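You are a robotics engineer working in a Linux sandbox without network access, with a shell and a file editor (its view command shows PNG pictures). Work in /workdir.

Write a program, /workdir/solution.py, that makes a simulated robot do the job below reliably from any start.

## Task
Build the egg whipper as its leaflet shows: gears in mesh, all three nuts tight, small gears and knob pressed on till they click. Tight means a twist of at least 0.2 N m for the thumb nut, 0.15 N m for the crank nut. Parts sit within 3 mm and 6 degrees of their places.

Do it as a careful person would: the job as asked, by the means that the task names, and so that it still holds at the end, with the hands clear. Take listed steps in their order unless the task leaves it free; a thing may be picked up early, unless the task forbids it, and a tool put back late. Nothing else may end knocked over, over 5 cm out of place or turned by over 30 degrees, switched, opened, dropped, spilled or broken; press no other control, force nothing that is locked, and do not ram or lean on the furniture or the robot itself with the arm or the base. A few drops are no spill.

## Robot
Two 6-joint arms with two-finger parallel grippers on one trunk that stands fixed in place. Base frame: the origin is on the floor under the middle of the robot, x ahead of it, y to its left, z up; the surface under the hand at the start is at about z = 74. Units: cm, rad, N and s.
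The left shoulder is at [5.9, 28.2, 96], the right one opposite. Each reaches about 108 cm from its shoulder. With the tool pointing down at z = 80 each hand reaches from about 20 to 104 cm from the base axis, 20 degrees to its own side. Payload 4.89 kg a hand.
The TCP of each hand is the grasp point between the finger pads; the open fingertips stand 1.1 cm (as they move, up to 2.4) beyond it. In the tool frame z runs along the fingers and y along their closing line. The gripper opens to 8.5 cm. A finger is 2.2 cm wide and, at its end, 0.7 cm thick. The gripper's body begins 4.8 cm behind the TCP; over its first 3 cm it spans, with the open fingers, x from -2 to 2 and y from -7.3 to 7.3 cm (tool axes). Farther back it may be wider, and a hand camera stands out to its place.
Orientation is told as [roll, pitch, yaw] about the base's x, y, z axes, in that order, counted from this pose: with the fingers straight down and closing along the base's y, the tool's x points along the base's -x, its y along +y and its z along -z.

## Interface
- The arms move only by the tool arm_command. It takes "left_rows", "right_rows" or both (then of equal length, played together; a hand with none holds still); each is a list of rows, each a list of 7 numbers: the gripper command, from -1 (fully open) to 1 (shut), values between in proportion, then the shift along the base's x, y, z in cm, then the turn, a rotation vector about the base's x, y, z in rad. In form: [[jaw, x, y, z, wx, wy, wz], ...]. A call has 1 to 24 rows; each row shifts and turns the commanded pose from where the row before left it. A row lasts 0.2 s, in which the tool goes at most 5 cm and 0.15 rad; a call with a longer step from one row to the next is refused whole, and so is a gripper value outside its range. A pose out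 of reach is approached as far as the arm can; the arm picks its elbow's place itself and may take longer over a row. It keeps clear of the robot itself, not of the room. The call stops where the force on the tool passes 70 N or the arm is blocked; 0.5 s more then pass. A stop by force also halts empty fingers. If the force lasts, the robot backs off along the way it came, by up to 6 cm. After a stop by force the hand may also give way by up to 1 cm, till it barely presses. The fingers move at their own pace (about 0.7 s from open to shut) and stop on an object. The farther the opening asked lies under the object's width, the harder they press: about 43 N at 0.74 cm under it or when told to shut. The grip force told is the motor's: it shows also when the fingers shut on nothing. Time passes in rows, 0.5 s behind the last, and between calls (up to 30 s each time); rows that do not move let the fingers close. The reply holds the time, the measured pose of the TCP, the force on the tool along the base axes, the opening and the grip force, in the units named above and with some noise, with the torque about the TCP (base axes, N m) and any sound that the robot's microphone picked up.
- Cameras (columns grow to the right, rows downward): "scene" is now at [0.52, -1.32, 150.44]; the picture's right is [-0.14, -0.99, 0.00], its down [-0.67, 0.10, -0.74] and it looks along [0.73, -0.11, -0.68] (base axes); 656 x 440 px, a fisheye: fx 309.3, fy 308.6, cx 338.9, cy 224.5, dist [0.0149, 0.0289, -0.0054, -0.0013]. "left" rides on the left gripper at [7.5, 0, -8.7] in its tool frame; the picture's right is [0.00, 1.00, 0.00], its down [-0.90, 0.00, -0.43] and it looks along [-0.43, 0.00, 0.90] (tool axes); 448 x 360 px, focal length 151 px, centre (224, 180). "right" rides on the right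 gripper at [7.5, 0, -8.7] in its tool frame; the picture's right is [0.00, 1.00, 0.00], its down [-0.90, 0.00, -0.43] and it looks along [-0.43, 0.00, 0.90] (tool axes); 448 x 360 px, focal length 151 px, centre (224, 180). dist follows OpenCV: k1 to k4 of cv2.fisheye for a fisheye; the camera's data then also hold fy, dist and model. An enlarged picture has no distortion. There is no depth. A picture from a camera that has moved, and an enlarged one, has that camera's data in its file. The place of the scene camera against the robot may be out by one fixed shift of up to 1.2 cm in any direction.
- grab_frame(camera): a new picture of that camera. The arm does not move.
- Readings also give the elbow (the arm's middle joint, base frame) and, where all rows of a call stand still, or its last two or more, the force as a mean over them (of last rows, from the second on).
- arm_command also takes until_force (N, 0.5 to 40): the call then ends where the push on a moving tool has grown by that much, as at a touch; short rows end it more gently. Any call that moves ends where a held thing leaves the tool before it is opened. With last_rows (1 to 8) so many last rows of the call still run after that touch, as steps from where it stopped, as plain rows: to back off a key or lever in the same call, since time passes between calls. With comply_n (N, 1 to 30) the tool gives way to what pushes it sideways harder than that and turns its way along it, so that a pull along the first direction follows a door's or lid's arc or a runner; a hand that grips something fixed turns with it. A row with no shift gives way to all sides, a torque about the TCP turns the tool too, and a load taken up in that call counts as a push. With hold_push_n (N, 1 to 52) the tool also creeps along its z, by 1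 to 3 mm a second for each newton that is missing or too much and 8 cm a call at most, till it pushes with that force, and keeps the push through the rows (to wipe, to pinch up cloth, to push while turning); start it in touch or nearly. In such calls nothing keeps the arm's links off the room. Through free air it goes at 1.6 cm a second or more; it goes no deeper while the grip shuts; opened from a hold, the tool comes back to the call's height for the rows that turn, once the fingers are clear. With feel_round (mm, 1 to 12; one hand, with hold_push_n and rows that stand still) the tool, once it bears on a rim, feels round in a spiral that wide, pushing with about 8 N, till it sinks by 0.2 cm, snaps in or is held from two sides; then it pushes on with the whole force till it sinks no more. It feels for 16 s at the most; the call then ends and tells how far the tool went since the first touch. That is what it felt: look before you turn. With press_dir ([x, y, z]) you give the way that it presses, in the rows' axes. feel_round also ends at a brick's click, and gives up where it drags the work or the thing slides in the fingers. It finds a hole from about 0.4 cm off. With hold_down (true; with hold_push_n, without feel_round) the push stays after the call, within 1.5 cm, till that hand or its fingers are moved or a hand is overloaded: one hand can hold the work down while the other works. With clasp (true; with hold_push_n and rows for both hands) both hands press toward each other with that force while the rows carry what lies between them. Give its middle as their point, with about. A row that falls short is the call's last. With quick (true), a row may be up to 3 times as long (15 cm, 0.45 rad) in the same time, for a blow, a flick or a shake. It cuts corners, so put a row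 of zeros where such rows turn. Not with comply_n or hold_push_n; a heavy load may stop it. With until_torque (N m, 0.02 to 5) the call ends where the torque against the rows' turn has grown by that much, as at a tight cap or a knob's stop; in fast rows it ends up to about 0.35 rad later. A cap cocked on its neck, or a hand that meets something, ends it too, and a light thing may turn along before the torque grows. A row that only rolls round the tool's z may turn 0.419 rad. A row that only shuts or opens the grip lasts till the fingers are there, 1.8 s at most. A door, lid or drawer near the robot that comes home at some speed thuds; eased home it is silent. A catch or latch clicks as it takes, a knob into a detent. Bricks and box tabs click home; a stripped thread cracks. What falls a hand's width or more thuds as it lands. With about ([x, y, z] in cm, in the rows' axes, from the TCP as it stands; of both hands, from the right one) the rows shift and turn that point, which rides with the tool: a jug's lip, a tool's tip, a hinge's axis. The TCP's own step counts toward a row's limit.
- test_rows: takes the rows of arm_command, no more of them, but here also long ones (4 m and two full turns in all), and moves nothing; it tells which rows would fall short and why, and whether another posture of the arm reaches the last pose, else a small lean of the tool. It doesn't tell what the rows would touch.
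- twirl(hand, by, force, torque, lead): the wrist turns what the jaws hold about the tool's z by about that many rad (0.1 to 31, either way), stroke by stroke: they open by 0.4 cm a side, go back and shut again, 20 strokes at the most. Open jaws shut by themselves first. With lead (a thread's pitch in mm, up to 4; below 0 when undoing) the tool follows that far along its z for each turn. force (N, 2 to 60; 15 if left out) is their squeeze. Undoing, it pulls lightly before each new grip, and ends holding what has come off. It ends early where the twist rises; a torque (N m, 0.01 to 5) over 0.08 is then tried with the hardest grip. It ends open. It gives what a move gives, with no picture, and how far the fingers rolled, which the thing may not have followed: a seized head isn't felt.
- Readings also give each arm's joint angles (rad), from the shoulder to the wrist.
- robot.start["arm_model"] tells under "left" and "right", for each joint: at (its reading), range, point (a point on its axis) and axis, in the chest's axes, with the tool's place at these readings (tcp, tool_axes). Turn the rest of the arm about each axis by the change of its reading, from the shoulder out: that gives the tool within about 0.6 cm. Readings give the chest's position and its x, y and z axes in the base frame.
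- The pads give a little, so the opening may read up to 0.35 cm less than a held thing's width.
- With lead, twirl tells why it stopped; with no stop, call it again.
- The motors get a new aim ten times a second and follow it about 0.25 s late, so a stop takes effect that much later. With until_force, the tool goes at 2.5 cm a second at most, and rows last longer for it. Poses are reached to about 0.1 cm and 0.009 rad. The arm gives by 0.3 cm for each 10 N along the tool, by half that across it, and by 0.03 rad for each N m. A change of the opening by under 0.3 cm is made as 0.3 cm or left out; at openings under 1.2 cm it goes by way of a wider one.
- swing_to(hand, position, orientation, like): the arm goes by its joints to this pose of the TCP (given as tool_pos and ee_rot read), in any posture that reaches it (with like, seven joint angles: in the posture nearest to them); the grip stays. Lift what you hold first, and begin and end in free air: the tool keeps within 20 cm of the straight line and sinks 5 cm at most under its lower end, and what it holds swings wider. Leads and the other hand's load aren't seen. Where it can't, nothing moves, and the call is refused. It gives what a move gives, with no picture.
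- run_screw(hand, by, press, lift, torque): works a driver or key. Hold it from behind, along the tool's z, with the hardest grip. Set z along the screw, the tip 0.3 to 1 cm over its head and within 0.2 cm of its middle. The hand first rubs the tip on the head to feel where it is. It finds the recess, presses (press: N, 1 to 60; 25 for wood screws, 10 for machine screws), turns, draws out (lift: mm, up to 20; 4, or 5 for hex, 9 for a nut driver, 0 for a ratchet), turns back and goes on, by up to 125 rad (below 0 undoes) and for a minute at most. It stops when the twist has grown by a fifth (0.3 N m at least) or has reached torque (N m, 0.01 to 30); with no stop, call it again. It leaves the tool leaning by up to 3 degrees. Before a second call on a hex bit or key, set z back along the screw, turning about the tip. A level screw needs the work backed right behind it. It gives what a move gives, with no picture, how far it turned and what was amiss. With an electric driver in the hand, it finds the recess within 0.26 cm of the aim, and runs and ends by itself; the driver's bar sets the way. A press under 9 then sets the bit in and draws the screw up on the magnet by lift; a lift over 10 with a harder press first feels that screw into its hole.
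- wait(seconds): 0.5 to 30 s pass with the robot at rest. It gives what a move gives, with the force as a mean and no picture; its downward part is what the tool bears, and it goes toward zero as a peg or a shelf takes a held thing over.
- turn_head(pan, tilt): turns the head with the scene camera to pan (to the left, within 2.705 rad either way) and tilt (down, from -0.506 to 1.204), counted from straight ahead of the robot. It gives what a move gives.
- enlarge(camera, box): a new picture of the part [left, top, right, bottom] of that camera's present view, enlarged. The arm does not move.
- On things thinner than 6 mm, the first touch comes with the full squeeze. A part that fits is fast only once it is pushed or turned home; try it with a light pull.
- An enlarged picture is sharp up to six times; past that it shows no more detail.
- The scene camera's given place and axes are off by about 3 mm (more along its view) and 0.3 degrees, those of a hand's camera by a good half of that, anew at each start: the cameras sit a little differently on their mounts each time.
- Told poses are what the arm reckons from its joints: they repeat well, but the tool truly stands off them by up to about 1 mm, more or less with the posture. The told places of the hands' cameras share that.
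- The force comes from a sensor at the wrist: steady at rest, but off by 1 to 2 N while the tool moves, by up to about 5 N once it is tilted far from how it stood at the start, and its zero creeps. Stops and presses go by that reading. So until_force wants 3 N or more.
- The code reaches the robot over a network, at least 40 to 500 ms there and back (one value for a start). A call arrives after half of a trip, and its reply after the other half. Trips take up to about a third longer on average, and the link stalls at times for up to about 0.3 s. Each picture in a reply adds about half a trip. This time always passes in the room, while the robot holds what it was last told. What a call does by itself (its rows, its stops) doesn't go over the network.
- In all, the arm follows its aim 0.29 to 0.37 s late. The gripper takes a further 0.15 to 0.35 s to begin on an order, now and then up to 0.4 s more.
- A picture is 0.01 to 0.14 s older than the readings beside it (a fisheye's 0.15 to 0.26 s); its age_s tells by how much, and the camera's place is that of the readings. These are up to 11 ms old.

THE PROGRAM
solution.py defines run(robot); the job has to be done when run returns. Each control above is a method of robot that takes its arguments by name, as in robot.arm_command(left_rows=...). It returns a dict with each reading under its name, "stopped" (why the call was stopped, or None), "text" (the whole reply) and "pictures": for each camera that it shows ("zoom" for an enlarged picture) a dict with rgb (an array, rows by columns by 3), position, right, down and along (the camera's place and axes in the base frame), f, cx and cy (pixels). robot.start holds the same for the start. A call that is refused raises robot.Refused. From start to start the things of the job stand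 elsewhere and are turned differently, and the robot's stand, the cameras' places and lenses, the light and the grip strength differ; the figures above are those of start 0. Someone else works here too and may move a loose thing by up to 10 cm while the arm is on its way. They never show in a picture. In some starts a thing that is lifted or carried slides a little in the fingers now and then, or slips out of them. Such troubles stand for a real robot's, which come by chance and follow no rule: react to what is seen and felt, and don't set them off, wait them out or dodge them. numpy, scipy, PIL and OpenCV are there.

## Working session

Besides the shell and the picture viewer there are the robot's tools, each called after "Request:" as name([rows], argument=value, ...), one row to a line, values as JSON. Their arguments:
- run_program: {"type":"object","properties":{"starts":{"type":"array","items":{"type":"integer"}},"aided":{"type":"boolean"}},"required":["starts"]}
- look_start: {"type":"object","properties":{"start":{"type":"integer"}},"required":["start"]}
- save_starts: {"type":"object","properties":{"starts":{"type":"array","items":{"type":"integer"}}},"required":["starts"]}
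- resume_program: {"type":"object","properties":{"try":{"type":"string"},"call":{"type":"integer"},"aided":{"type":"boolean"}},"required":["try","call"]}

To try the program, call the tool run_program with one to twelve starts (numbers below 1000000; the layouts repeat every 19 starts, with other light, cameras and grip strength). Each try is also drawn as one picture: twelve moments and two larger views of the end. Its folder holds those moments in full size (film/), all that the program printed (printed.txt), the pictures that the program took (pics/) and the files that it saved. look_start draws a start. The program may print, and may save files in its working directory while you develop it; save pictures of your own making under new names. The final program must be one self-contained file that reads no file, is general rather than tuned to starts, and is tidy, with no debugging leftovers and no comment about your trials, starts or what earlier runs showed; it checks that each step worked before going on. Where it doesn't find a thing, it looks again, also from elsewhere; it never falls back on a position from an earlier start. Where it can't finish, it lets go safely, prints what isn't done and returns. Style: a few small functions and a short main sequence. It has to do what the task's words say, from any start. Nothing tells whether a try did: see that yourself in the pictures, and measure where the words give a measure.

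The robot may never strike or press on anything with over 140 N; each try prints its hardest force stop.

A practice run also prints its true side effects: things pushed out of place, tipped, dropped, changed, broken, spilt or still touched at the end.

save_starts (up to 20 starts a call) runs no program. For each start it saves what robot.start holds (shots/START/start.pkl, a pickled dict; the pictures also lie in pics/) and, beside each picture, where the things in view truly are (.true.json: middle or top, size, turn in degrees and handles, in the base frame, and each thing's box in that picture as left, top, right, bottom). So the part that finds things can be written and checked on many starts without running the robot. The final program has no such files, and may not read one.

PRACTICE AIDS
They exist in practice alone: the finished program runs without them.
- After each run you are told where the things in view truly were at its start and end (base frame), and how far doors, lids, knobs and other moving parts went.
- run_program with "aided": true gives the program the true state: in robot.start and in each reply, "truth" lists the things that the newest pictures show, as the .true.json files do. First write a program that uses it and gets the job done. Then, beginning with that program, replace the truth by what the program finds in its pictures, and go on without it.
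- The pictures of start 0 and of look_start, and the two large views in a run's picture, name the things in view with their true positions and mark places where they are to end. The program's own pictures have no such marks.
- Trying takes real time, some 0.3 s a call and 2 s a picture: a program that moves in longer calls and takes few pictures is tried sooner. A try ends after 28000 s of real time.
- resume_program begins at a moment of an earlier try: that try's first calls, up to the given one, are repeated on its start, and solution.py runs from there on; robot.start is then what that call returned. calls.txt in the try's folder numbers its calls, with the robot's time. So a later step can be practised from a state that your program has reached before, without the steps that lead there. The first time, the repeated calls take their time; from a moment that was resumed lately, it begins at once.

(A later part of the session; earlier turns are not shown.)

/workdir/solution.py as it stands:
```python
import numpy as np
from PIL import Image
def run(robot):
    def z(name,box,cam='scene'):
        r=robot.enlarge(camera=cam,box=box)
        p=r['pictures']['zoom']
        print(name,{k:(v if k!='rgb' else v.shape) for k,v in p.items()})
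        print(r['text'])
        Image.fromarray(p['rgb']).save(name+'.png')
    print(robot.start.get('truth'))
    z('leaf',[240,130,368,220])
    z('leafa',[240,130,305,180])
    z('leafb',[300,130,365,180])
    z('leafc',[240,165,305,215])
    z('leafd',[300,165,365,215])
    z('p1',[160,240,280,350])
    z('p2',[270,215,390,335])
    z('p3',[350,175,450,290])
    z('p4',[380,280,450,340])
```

View /tmp/a.png

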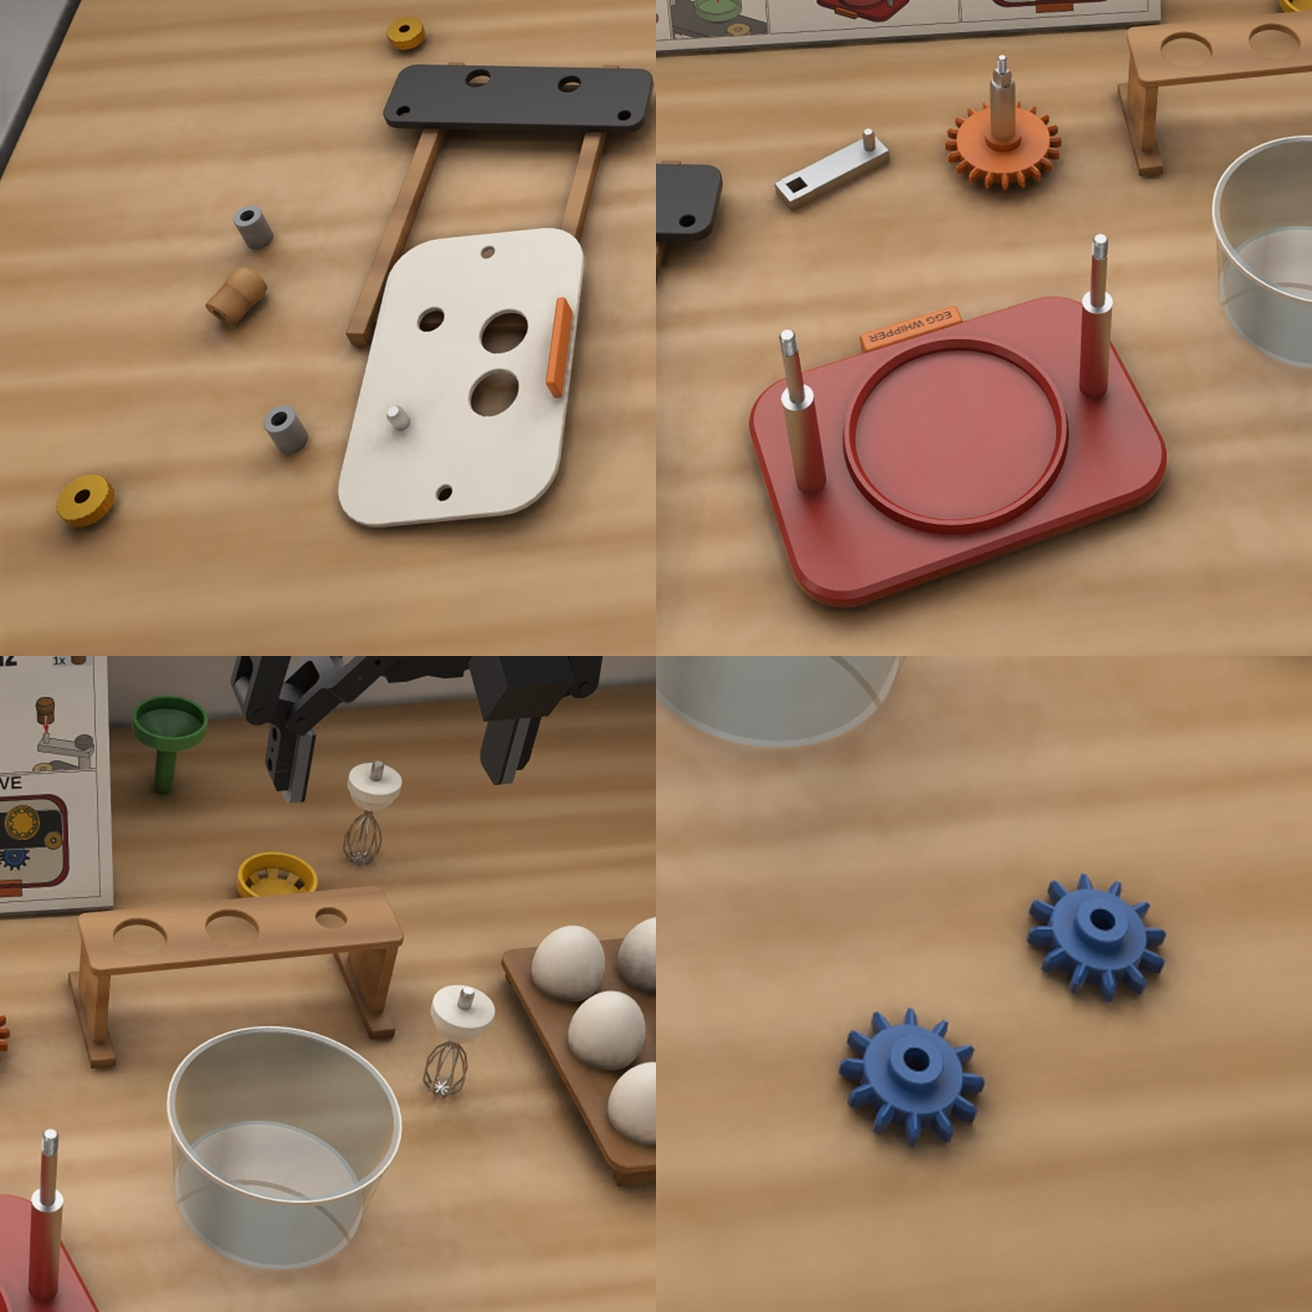

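```bash
cd /workdir; python3 - <<'E'
import json,collections
A=collections.defaultdict(list)
for s in range(19):
    th={}
    for c in ('scene','left','right'):
        for t in json.load(open(f'shots/{s}/pics/000_{c}.true.json'))['things']:
            th[(t['name'],tuple(t['centre']))]=t
    for t in th.values(): A[t['name']].append((s,t))
for n,l in A.items():
    print(n,l[0][1]['size'], set(k for s,t in l for k in t))
    print('   ',' '.join(f"{s}:({t['centre'][0]:.0f},{t['centre'][1]:.0f},{t['centre'][2]:.1f},y{t['yaw']:.0f}"+(f",T{t['tilt']}" if t['tilt'] else '')+")" for s,t in l))
    print('   sizes',set(tuple(t['size']) for s,t in l))
E
```

```text
whipper base [21.0, 15.6, 14.4] {'centre', 'box', 'yaw', 'tilt', 'size', 'foot_top_z', 'name'}
    0:(50,-5,81.2,y104) 1:(53,-2,81.2,y73) 2:(59,-5,81.2,y177) 3:(58,5,81.2,y-94) 4:(52,2,81.2,y148) 5:(46,-10,81.2,y-3) 6:(68,-5,81.2,y-96) 7:(52,-5,81.2,y-172) 8:(71,-1,81.2,y-91) 9:(59,-4,81.2,y-94) 10:(64,-5,81.2,y-86) 11:(51,-5,81.2,y97) 12:(48,-10,81.2,y-11) 13:(52,-2,81.2,y173) 14:(67,-2,81.2,y-89) 15:(61,-6,81.2,y-90) 16:(68,-6,81.2,y-87) 17:(53,2,81.2,y94) 18:(51,-13,81.2,y87)
   sizes {(21.0, 15.6, 14.4)}
whipper bowl [12.5, 12.5, 7.6] {'centre', 'box', 'yaw', 'tilt', 'size', 'foot_top_z', 'name'}
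    0:(57,-27,77.8,y-71) 1:(63,-34,77.8,y94) 2:(54,-24,77.8,y-7) 3:(58,-18,77.8,y-87) 4:(56,-21,77.8,y-82) 5:(62,-38,77.8,y-67) 6:(66,-25,77.8,y-90) 7:(47,-24,77.8,y18) 8:(70,-21,77.8,y-85) 9:(46,-24,77.8,y-99) 10:(45,-16,77.8,y125) 11:(59,-27,77.8,y-113) 12:(60,-33,77.8,y-98) 13:(64,-31,77.8,y-75) 14:(63,-30,77.8,y-84) 15:(60,-25,77.8,y-91) 16:(64,-30,77.8,y-96) 17:(54,-20,77.8,y-107) 18:(58,-33,77.8,y-102)
   sizes {(12.5, 12.5, 7.6)}
gear deck [19.4, 13.2, 2.5] {'centre', 'box', 'yaw', 'tilt', 'size', 'foot_top_z', 'name'}
    0:(48,20,76.2,y-4,T6) 1:(77,42,75.2,y-29) 2:(54,19,76.6,y9,T7) 3:(48,32,76.5,y33,T5) 4:(50,26,76.6,y-26) 5:(63,11,76.6,y-97) 6:(56,17,76.1,y-12,T5) 7:(38,24,76.0,y78,T5) 8:(67,26,76.6,y-86) 9:(43,35,75.2,y91) 10:(67,19,76.6,y-94) 11:(35,29,76.1,y123,T5) 12:(48,11,76.6,y13) 13:(63,19,76.6,y-88) 14:(59,42,75.2,y-21) 15:(48,18,76.2,y-7,T6) 16:(54,14,76.5,y-178,T8) 17:(64,25,76.6,y-86) 18:(50,7,76.6,y-174,T7)
   sizes {(19.4, 13.2, 2.5)}
bridge plate [19.4, 5.8, 0.8] {'centre', 'box', 'yaw', 'tilt', 'size', 'foot_top_z', 'name'}
    0:(70,18,75.8,y-100) 1:(75,18,75.8,y-91) 2:(79,17,75.8,y-85) 3:(65,34,75.8,y-71) 4:(70,24,75.8,y-93) 5:(76,10,75.8,y-97) 6:(82,20,75.8,y-90) 7:(65,21,75.8,y-96) 8:(80,27,75.8,y-86) 9:(76,21,75.8,y-84) 10:(80,18,75.8,y-94) 11:(70,16,75.8,y-98) 12:(65,12,75.8,y-94) 13:(76,19,75.8,y-88) 14:(75,20,75.8,y-91) 15:(72,20,75.8,y-93) 16:(74,17,75.8,y-93) 17:(78,26,75.8,y-86) 18:(67,13,75.8,y-87)
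   sizes {(19.4, 5.8, 0.8)}
beater [3.6, 3.6, 8.5] {'centre', 'box', 'yaw', 'tilt', 'size', 'foot_top_z', 'name'}
    0:(86,-41,78.2,y165) 0:(64,-40,78.2,y174) 1:(60,-18,78.2,y110) 1:(85,-25,78.2,y165) 2:(89,-6,78.2,y70) 2:(69,-26,78.2,y-19) 3:(75,-33,78.2,y-164) 3:(54,-33,78.2,y179) 4:(88,-27,78.2,y46) 4:(63,-36,78.2,y-136) 5:(74,-52,78.2,y-155) 5:(63,-26,78.2,y-67) 6:(88,-46,78.2,y54) 6:(70,-42,78.2,y-156) 7:(84,-31,78.2,y99) 7:(37,-38,78.2,y-140) 8:(90,-28,78.2,y-171) 8:(91,-14,78.2,y-76) 9:(58,-24,78.2,y122) 9:(87,-43,78.2,y-118) 10:(58,-21,78.2,y60) 10:(90,-34,78.2,y-100) 11:(42,-21,78.2,y-37) 11:(82,-53,78.2,y-159) 12:(74,-31,79.0,y-88) 12:(60,-47,78.2,y-164) 13:(52,-16,78.2,y-44) 13:(87,-55,78.2,y1) 14:(85,-25,78.2,y-69) 14:(103,-33,78.2,y174) 15:(71,-38,78.2,y-122) 15:(93,-31,78.2,y5) 16:(53,-20,78.2,y6) 16:(42,-28,78.2,y-126) 17:(87,-26,78.2,y155) 17:(75,8,78.2,y0) 18:(71,-27,79.0,y-91) 18:(63,-45,78.2,y30)
   sizes {(3.6, 3.6, 8.5)}
large gear [7.6, 7.6, 9.0] {'centre', 'box', 'yaw', 'tilt', 'size', 'foot_top_z', 'name'}
    0:(71,-10,78.5,y31) 1:(75,-2,78.5,y92) 2:(79,-12,78.5,y-114) 3:(74,-1,78.5,y-83) 4:(77,-6,78.5,y121) 5:(81,-21,78.5,y-163) 6:(87,-12,78.5,y44) 7:(74,-9,78.5,y13) 8:(84,9,78.5,y-92) 9:(75,-4,78.5,y-104) 10:(81,-10,78.5,y118) 11:(66,-8,78.5,y112) 12:(67,-17,78.5,y99) 13:(74,-4,78.5,y104) 14:(80,-12,78.5,y-86) 15:(83,-11,78.5,y-82) 16:(50,-11,78.5,y17) 17:(69,-4,78.5,y101) 18:(70,-15,78.5,y34)
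   sizes {(7.6, 7.6, 9.0)}
spacer sleeve [1.8, 1.8, 2.7] {'centre', 'box', 'yaw', 'tilt', 'size', 'foot_top_z', 'name'}
    0:(61,35,75.3,y-49) 0:(45,30,75.3,y-47) 1:(36,6,75.3,y83) 1:(39,23,75.3,y-74) 2:(64,30,75.3,y-134) 2:(84,35,75.3,y-48) 3:(43,49,75.3,y85) 3:(55,52,75.3,y98) 4:(86,34,75.3,y54) 4:(79,23,75.3,y44) 5:(52,28,75.3,y60) 5:(76,30,75.3,y144) 6:(80,35,75.3,y26) 6:(61,39,75.3,y101) 7:(47,38,75.3,y-176) 7:(72,33,75.3,y-27) 8:(61,41,75.3,y33) 8:(58,11,75.3,y94) 9:(67,38,75.3,y139) 9:(41,2,75.3,y-105) 10:(48,16,75.3,y-46) 10:(56,22,75.3,y131) 11:(33,0,75.3,y-152) 11:(59,33,75.3,y-19) 12:(45,26,75.3,y147) 12:(68,25,75.3,y32) 13:(40,25,75.3,y117) 13:(52,15,75.3,y-93) 14:(46,0,75.3,y-154) 14:(50,12,75.3,y-8) 15:(80,32,75.3,y71) 15:(69,42,75.3,y90) 16:(84,24,75.3,y-60) 16:(73,44,75.3,y133) 17:(54,18,75.3,y-180) 17:(92,32,75.3,y-78) 18:(52,24,75.3,y-4) 18:(71,25,75.3,y-105)
   sizes {(1.8, 1.8, 2.7)}
crank arm [7.5, 2.0, 2.4] {'centre', 'box', 'yaw', 'tilt', 'size', 'foot_top_z', 'name'}
    0:(71,1,75.2,y-61) 1:(88,20,75.2,y170) 2:(92,27,75.2,y-12) 3:(86,32,75.2,y57) 4:(75,4,75.2,y180) 5:(67,-15,75.2,y141) 6:(85,4,75.2,y100) 7:(67,3,75.2,y82) 8:(42,6,75.2,y84) 9:(76,5,75.2,y-161) 10:(83,3,75.2,y-86) 11:(78,21,75.2,y-102) 12:(75,-2,75.2,y70) 13:(65,32,75.2,y-178) 14:(82,6,75.2,y6) 15:(74,3,75.2,y97) 16:(86,2,75.2,y-105) 17:(85,-16,75.2,y-97) 18:(78,-5,75.2,y177)
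   sizes {(7.5, 2.0, 2.4)}
funnel [5.4, 5.4, 6.6] {'centre', 'box', 'yaw', 'tilt', 'size', 'foot_top_z', 'name'}
    0:(96,-29,77.3,y-68) 1:(89,-40,77.3,y-63) 2:(98,-31,77.3,y-42) 3:(46,-37,77.3,y11) 4:(72,-34,80.1,y-93) 5:(77,-43,80.1,y-88) 6:(84,-37,80.1,y-106) 7:(80,-49,77.3,y151) 8:(58,-35,77.3,y9) 9:(63,-32,77.3,y-100) 10:(44,-38,77.3,y-175) 11:(74,-39,80.1,y-92) 12:(93,-46,77.3,y175) 13:(96,-32,77.3,y74) 14:(78,-34,80.1,y-90) 15:(80,-34,80.1,y-94) 16:(91,-32,77.3,y123) 17:(80,-1,77.3,y-136) 18:(71,-39,80.1,y-91)
   sizes {(5.4, 5.4, 6.6)}
yolk strainer [5.4, 5.4, 1.8] {'centre', 'box', 'yaw', 'tilt', 'size', 'foot_top_z', 'name'}
    0:(83,-34,74.9,y80) 1:(90,-52,74.9,y96) 2:(104,-41,74.9,y-92) 3:(81,-43,74.9,y25) 4:(83,-38,74.9,y-166) 6:(105,-46,74.9,y-63) 7:(94,-43,74.9,y-134) 8:(95,-46,74.9,y-176) 9:(79,-49,74.9,y-90) 10:(84,-50,74.9,y-68) 11:(89,-41,74.9,y-117) 12:(93,-36,74.9,y-135) 13:(97,-46,74.9,y126) 14:(87,-38,74.9,y92) 15:(44,-36,74.9,y50) 16:(92,-46,74.9,y52) 17:(95,-46,74.9,y165) 18:(82,-40,74.9,y17)
   sizes {(5.4, 5.4, 1.8)}
small gear [4.8, 4.8, 1.6] {'centre', 'box', 'yaw', 'tilt', 'size', 'foot_top_z', 'name'}
    0:(38,-27,74.8,y-76) 0:(42,-35,74.8,y21) 1:(52,-24,74.8,y-7) 1:(69,-15,74.8,y-176) 2:(66,-40,74.8,y34) 2:(54,-37,74.8,y67) 3:(43,6,74.8,y-113) 3:(40,-12,74.8,y44) 4:(39,-25,74.8,y24) 4:(91,-41,74.8,y-74) 5:(55,-52,74.8,y164) 5:(52,-24,74.8,y57) 6:(46,-31,74.8,y-163) 6:(97,-37,74.8,y75) 7:(64,-24,74.8,y-6) 7:(62,-41,74.8,y144) 8:(54,-16,74.8,y163) 8:(67,-34,74.8,y-122) 9:(42,-36,74.8,y-105) 9:(95,-35,74.8,y160) 10:(60,-34,74.8,y-27) 10:(97,-46,74.8,y-21) 11:(60,-41,74.8,y134) 11:(87,-32,74.8,y-80) 12:(36,-28,74.8,y-119) 12:(84,-36,74.8,y48) 13:(49,-42,74.8,y-108) 13:(45,-27,74.8,y-104) 14:(42,-21,74.8,y-178) 14:(46,-10,74.8,y53) 15:(41,-3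,74.8,y-154) 15:(101,-42,74.8,y-114) 16:(47,-42,74.8,y-15) 16:(62,-42,74.8,y93) 17:(98,-33,74.8,y-158) 17:(60,-34,74.8,y37) 18:(33,-21,74.8,y-44) 18:(94,-51,74.8,y-35)
   sizes {(4.8, 4.8, 1.6)}
thumb nut [2.8, 2.8, 1.5] {'centre', 'box', 'yaw', 'tilt', 'size', 'foot_top_z', 'name'}
    0:(79,27,74.8,y-52) 0:(42,41,74.8,y52) 1:(58,31,74.8,y-15) 1:(46,24,74.8,y-144) 2:(90,41,74.8,y-25) 3:(48,49,74.8,y-2) 4:(81,44,74.8,y143) 4:(63,42,74.8,y-177) 5:(96,14,74.8,y-114) 5:(49,3,74.8,y-175) 6:(42,30,74.8,y18) 6:(60,31,74.8,y78) 7:(79,29,74.8,y-37) 7:(46,46,74.8,y-1) 8:(54,38,74.8,y-71) 8:(91,25,74.8,y115) 9:(45,22,74.8,y167) 9:(62,43,74.8,y6) 10:(89,20,74.8,y0) 10:(94,29,74.8,y63) 11:(77,30,74.8,y-132) 11:(66,35,74.8,y163) 12:(70,38,74.8,y-78) 12:(66,37,74.8,y91) 13:(49,43,74.8,y-64) 13:(45,14,74.8,y-89) 14:(93,32,74.8,y-59) 14:(71,43,74.8,y7) 15:(82,22,74.8,y-46) 15:(48,37,74.8,y54) 16:(70,32,74.8,y159) 16:(86,35,74.8,y120) 17:(84,7,74.8,y4) 17:(59,52,74.8,y63) 18:(75,39,74.8,y-127) 18:(65,-2,74.8,y51)
   sizes {(2.8, 2.8, 1.5)}
crank nut [2.5, 2.5, 1.6] {'centre', 'box', 'yaw', 'tilt', 'size', 'foot_top_z', 'name'}
    2:(84,-3,74.8,y91) 3:(72,8,74.8,y111) 5:(89,24,74.8,y-165)
   sizes {(2.5, 2.5, 1.6)}
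```

```bash
cd /workdir; mkdir -p tools; cat > tools/mont.py <<'E'
import sys
from PIL import Image, ImageDraw
def mont(files,out,cols=2,size=None,labels=None):
    ims=[Image.open(f).convert('RGB') if isinstance(f,str) else Image.fromarray(f) for f in files]
    if size: ims=[m.resize((size,int(m.height*size/m.width)),Image.LANCZOS) for m in ims]
    w=max(m.width for m in ims);h=max(m.height for m in ims)
    o=Image.new('RGB',(w*cols,h*((len(ims)+cols-1)//cols)))
    d=ImageDraw.Draw(o)
    for i,m in enumerate(ims):
        o.paste(m,((i%cols)*w,(i//cols)*h))
        l=labels[i] if labels else (files[i][-30:] if isinstance(files[i],str) else str(i))
        d.text(((i%cols)*w+3,(i//cols)*h+2),str(l),fill=(255,255,0))
    o.save(out)
if __name__=='__main__':
    mont(sys.argv[3:],'/tmp/a.png',int(sys.argv[1]),int(sys.argv[2]) or None)
E
python3 - <<'E'
import sys,pickle; sys.path.insert(0,'tools')
from mont import mont
import cv2,numpy as np
ims=[]
for s in range(19):
    d=pickle.load(open(f'shots/{s}/start.pkl','rb'))
    p=d['pictures']['scene']
    X,Y=np.meshgrid(np.arange(125,20,-0.25),np.arange(80,-80,-0.25),indexing='ij')
    P=np.stack([X,Y,X*0+74],-1)-p['position']
    x,y,z=P@p['right'],P@p['down'],P@p['along']
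    r=np.hypot(x,y);th=np.arctan2(r,z);k=p['dist']
    td=th*(1+k[0]*th**2+k[1]*th**4+k[2]*th**6+k[3]*th**8)
    u=p['f']*td*x/r+p['cx'];v=p['fy']*td*y/r+p['cy']
    ims.append(cv2.remap(p['rgb'],u.astype('f4'),v.astype('f4'),cv2.INTER_CUBIC))
    print(s,d['head pan, tilt'],d['left_tool_pos'],d['right_tool_pos'],p['position'],p['f'],d['pictures']['left']['f'],d['pictures']['right']['f'],d['pictures']['left']['rgb'].shape,d['chest position'])
mont(ims[:9],'/tmp/a.png',3,labels=range(9));mont(ims[9:],'/tmp/b.png',3,labels=range(9,19))
E
```

```text
0 [-0.145, 0.742] [69.48, 28.35, 103.84] [53.82, -27.48, 107.89] [  0.52  -1.32 150.44] 309.3 151.3 151.3 (360, 448, 3) [-0.0, -0.0, 96.0]
1 [0.108, 1.009] [52.02, 20.71, 106.34] [55.91, -34.55, 109.04] [ -1.09   0.82 148.2 ] 309.3 151.3 151.3 (360, 448, 3) [-0.0, 0.01, 96.0]
2 [-0.197, 0.482] [52.16, 20.53, 100.06] [66.07, -27.7, 100.31] [  1.39  -2.   152.98] 309.3 151.3 151.3 (360, 448, 3) [0.01, 0.01, 96.02]
3 [0.424, 0.829] [60.87, 35.23, 102.44] [59.34, -12.15, 106.51] [ -0.64   3.59 149.67] 309.3 151.3 151.3 (360, 448, 3) [-0.01, -0.01, 96.0]
4 [0.035, 0.836] [53.98, 15.21, 100.68] [59.89, -23.71, 106.1] [1.0000e-01 2.9000e-01 1.4961e+02] 309.3 151.3 151.3 (360, 448, 3) [0.01, -0.0, 96.02]
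5 [-0.298, 0.897] [68.02, 19.98, 101.63] [49.4, -26.44, 108.84] [ -0.64  -2.45 149.1 ] 309.3 151.3 151.3 (360, 448, 3) [-0.01, -0.01, 96.01]
6 [-0.04, 1.052] [67.77, 27.79, 100.24] [52.34, -20.11, 104.31] [ -1.38  -0.29 147.89] 309.3 151.3 151.3 (360, 448, 3) [-0.0, 0.0, 95.98]
7 [0.333, 0.66] [64.11, 21.0, 101.13] [57.06, -31.05, 103.76] [  0.46   3.13 151.23] 309.3 151.3 151.3 (360, 448, 3) [0.02, -0.0, 96.0]
8 [-0.021, 0.789] [63.08, 26.17, 108.49] [58.1, -34.34, 99.96] [  0.36  -0.19 150.03] 309.3 151.3 151.3 (360, 448, 3) [-0.02, -0.02, 95.99]
9 [-0.117, 0.974] [60.66, 14.16, 108.95] [61.56, -36.89, 99.32] [ -0.86  -0.91 148.47] 309.3 151.3 151.3 (360, 448, 3) [0.02, 0.02, 96.0]
10 [0.047, 0.951] [54.95, 11.24, 106.14] [54.57, -36.22, 98.75] [ -0.65   0.38 148.65] 309.3 151.3 151.3 (360, 448, 3) [0.01, -0.0, 95.98]
11 [0.272, 0.796] [66.98, 27.19, 102.25] [63.49, -26.31, 103.42] [-1.0000e-02  2.4000e+00  1.4996e+02] 309.3 151.3 151.3 (360, 448, 3) [-0.02, 0.0, 95.98]
12 [-0.131, 0.89] [69.02, 26.18, 100.63] [52.02, -34.79, 98.67] [ -0.31  -1.09 149.15] 309.3 151.3 151.3 (360, 448, 3) [-0.01, -0.0, 95.99]
13 [-0.136, 1.042] [52.7, 19.15, 99.22] [54.69, -28.7, 105.96] [ -1.36  -0.99 147.96] 309.3 151.3 151.3 (360, 448, 3) [0.01, -0.01, 96.02]
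14 [0.154, 0.813] [65.64, 25.71, 103.65] [58.28, -25.27, 105.48] [1.2000e-01 1.3600e+00 1.4981e+02] 309.3 151.3 151.3 (360, 448, 3) [0.01, 0.01, 96.0]
15 [-0.066, 1.025] [53.18, 17.74, 105.52] [63.69, -21.46, 107.38] [ -1.19  -0.49 148.08] 309.3 151.3 151.3 (360, 448, 3) [-0.02, 0.0, 96.0]
16 [0.08, 0.845] [52.57, 19.4, 99.52] [60.6, -33.31, 107.09] [1.0000e-02 7.0000e-01 1.4953e+02] 309.3 151.3 151.3 (360, 448, 3) [0.01, 0.0, 96.01]
17 [-0.155, 0.997] [61.39, 22.62, 101.02] [69.71, -26.45, 103.78] [ -1.05  -1.18 148.3 ] 309.3 151.3 151.3 (360, 448, 3) [-0.01, -0.01, 96.0]
18 [0.11, 0.827] [54.1, 14.74, 99.42] [69.32, -36.92, 101.47] [9.0000e-02 9.6000e-01 1.4969e+02] 309.3 151.3 151.3 (360, 448, 3) [-0.02, -0.0, 96.01]
```

View /tmp/a.png

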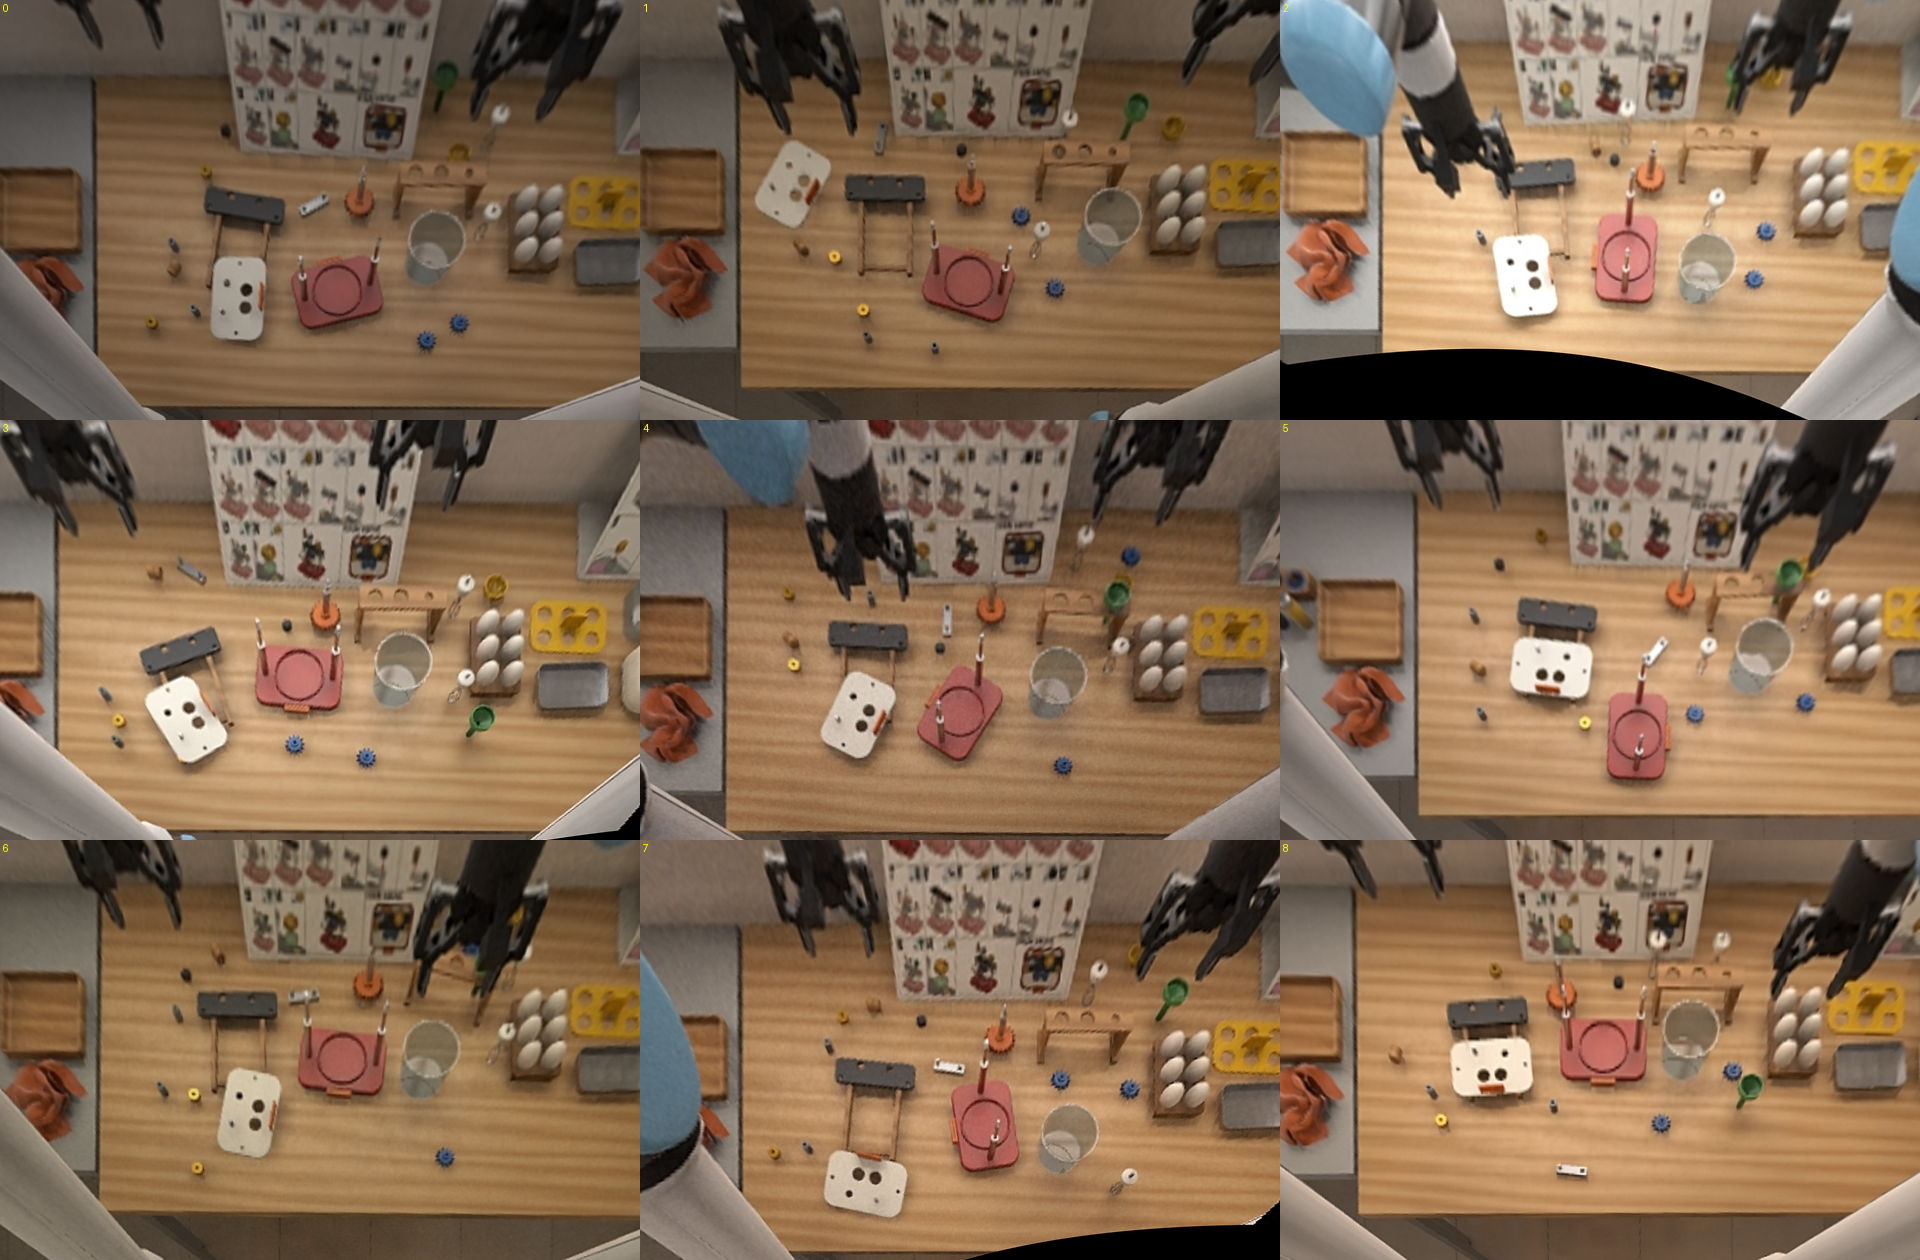

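View /tmp/b.png

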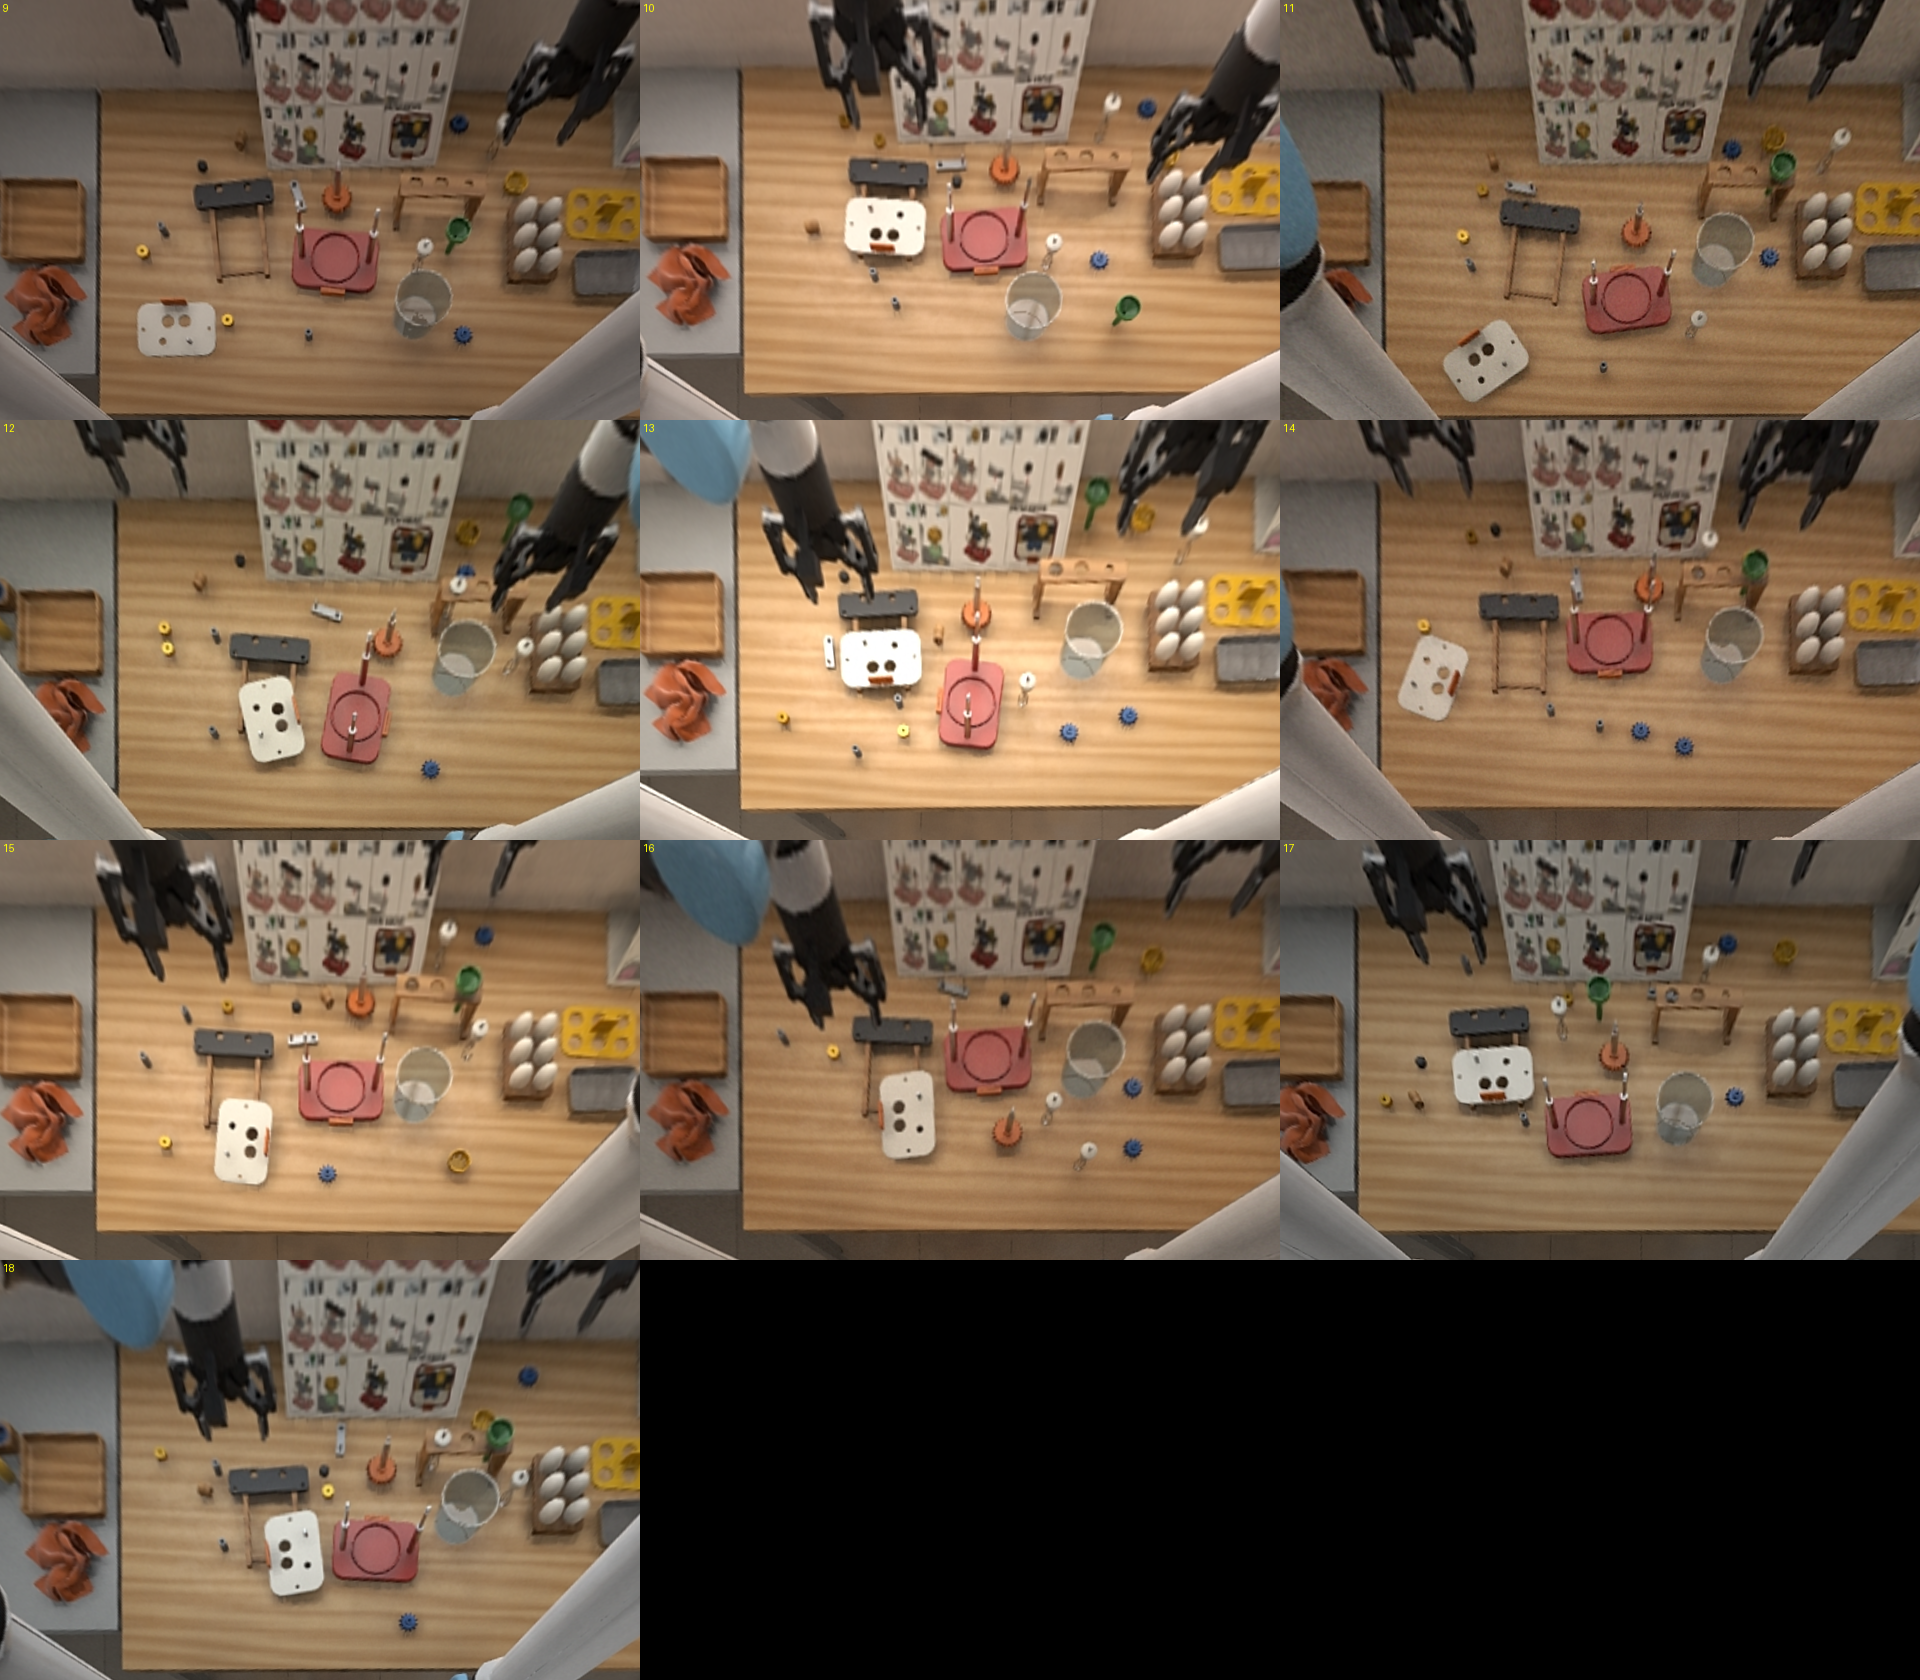

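```bash
cd /workdir/runs/003_start0; python3 -c "
from PIL import Image
import numpy as np
o=Image.new('RGB',(1400,1400))
a=Image.open('leafb.png').crop((0,230,560,656)).resize((920,700),Image.LANCZOS)
b=Image.open('leafd.png').crop((0,170,560,596)).resize((920,700),Image.LANCZOS)
c=Image.open('leafc.png').crop((110,200,500,656)).resize((480,560),Image.LANCZOS)
o.paste(a,(480,0));o.paste(b,(480,700));o.paste(c,(0,700))
x=np.array(o).astype(float)*1.8
Image.fromarray(x.clip(0,255).astype('u1')).save('/tmp/a.png')"
```

```text
(no output)
```

View /tmp/a.png

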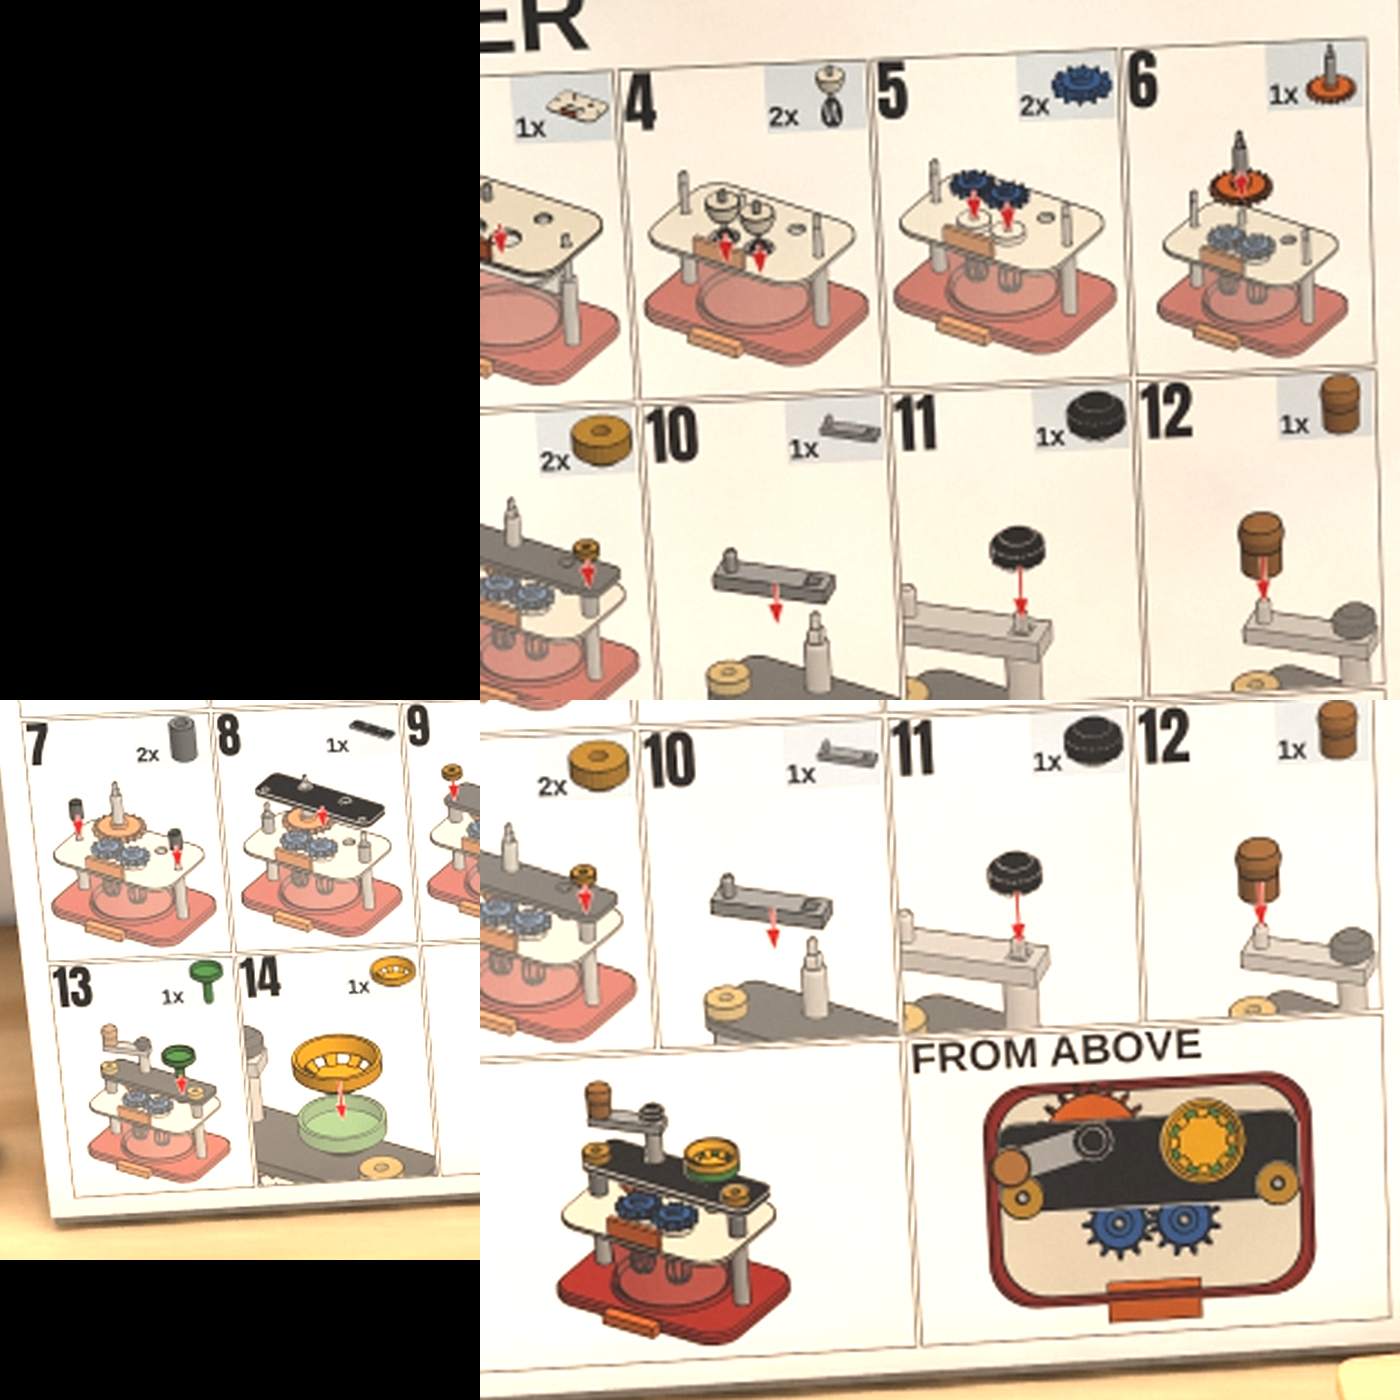

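```bash
cd /workdir; cat > tools/survey_lib.py <<'E'
import numpy as np, pickle, time
from scipy.spatial.transform import Rotation as Rot
R0=np.diag([-1.,1,-1])
def Rz(a): return Rot.from_rotvec([0,0,a]).as_matrix()
class Arm:
    def __init__(s,robot,side):
        s.robot,s.side,s.jaw=robot,side,-1.; s.take(robot.start)
    def take(s,r):
        s.r=r; s.p=np.array(r[s.side+'_tool_pos']); s.R=Rot.from_euler('xyz',r[s.side+'_ee_rot']).as_matrix()@R0
        s.F=np.array(r[s.side+'_contact_force']); s.M=np.array(r[s.side+'_moment']); s.open=r[s.side+'_opening']; s.q=r[s.side+'_joint angles']
        return r
    def rows(s,rows,**k):
        return s.take(s.robot.arm_command(**{s.side+'_rows':[[float(x) for x in r] for r in rows]},**k))
    def go(s,p,R=None,step=4.,w=None,**k):
        d=np.array(p)-s.p
        if w is None: w=np.zeros(3) if R is None else Rot.from_matrix(R@s.R.T).as_rotvec()
        n=int(max(1,np.ceil(np.linalg.norm(d)/step),np.ceil(np.linalg.norm(w)/.14)))
        rows=[[s.jaw,*(d/n),*(w/n)]]*n
        for i in range(0,n,24): r=s.rows(rows[i:i+24],**k)
        return r
    def snap(s,P,rad):
        c=s.p+s.R@[7.5,0,-8.7]; v=s.R.T@(np.array(P)-c)
        x,y,z=v[1],v@[-.9018,0,-.4322],v@[-.4322,0,.9018]
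        u,w=224+151.3*x/z,180+151.3*y/z; h=max(38,151.3*rad/z*1.1)
        r=s.robot.enlarge(camera=s.side,box=[max(0,int(u-h)),max(0,int(w-h)),min(448,int(u+h)),min(360,int(w+h))])
        return r['pictures']['zoom']
E
cat > tools/s1.py <<'E'
def run(robot):
    L,R=Arm(robot,'left'),Arm(robot,'right')
    items=[(L,'deck',[47.9,19.6,75.5],11,12),(L,'bridge',[70,17.7,76],10.5,12),(L,'sleeve',[45,30,75.5],2,6),(L,'nut',[42.3,40.8,75],2,6),
      (L,'knob',[54,35,75],4,6),(L,'cnut',[89,21.5,75],4,7),(L,'crank',[71.3,.9,75],4.5,11),(L,'base',[50.4,-4.7,80],13,14),
      (R,'sgear',[38.3,-26.9,75],3,6),(R,'bowl',[57.3,-26.9,78],8,10),(R,'lgear',[71.4,-10.2,78.5],5.5,13),(R,'beater',[63.9,-39.7,79],5,8),(R,'strainer',[82.7,-34.4,75],3.5,12),(R,'funnel',[95.5,-29.4,77.5],4,10)]
    out={}
    for a,name,P,rad,h in items:
        P=np.array(P)
        if a is R and name=='sgear': L.go([L.p[0],L.p[1],100]);L.go([50,35,100],R0)
        for i,(yaw,off) in enumerate([(0,7.5),(0,-3),(1.2*(1 if a is R else -1),-2),(-1.2*(1 if a is R else -1),-2)]):
            if i==0 or True:
                a.go([a.p[0],a.p[1],max(a.p[2],93)])
            Rm=Rz(yaw)@R0; tp=P+Rz(yaw)@[off,0,h]
            if name in('cnut','funnel') and i==0: tp[0]-=6
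            a.go([tp[0],tp[1],max(tp[2],93)],Rm)
            t=time.time(); r=a.go(tp,Rm)
            if name=='deck' and i==0: print(r['text'],list(r),list(r['pictures']))
            print(name,i,np.round(a.p-tp,2),np.round(Rot.from_matrix(a.R@Rm.T).as_rotvec(),4),a.F,r['stopped'],round(time.time()-t,2))
            t=time.time(); pic=a.snap(P,rad); pic['p']=a.p; pic['R']=a.R;pic['q']=a.q; out[name,i]=pic
            if name=='deck': print(time.time()-t,pic['rgb'].shape)
    pickle.dump(out,open('sv.pkl','wb'))
E
cat tools/survey_lib.py tools/s1.py > solution.py
```

```text
(no output)
```

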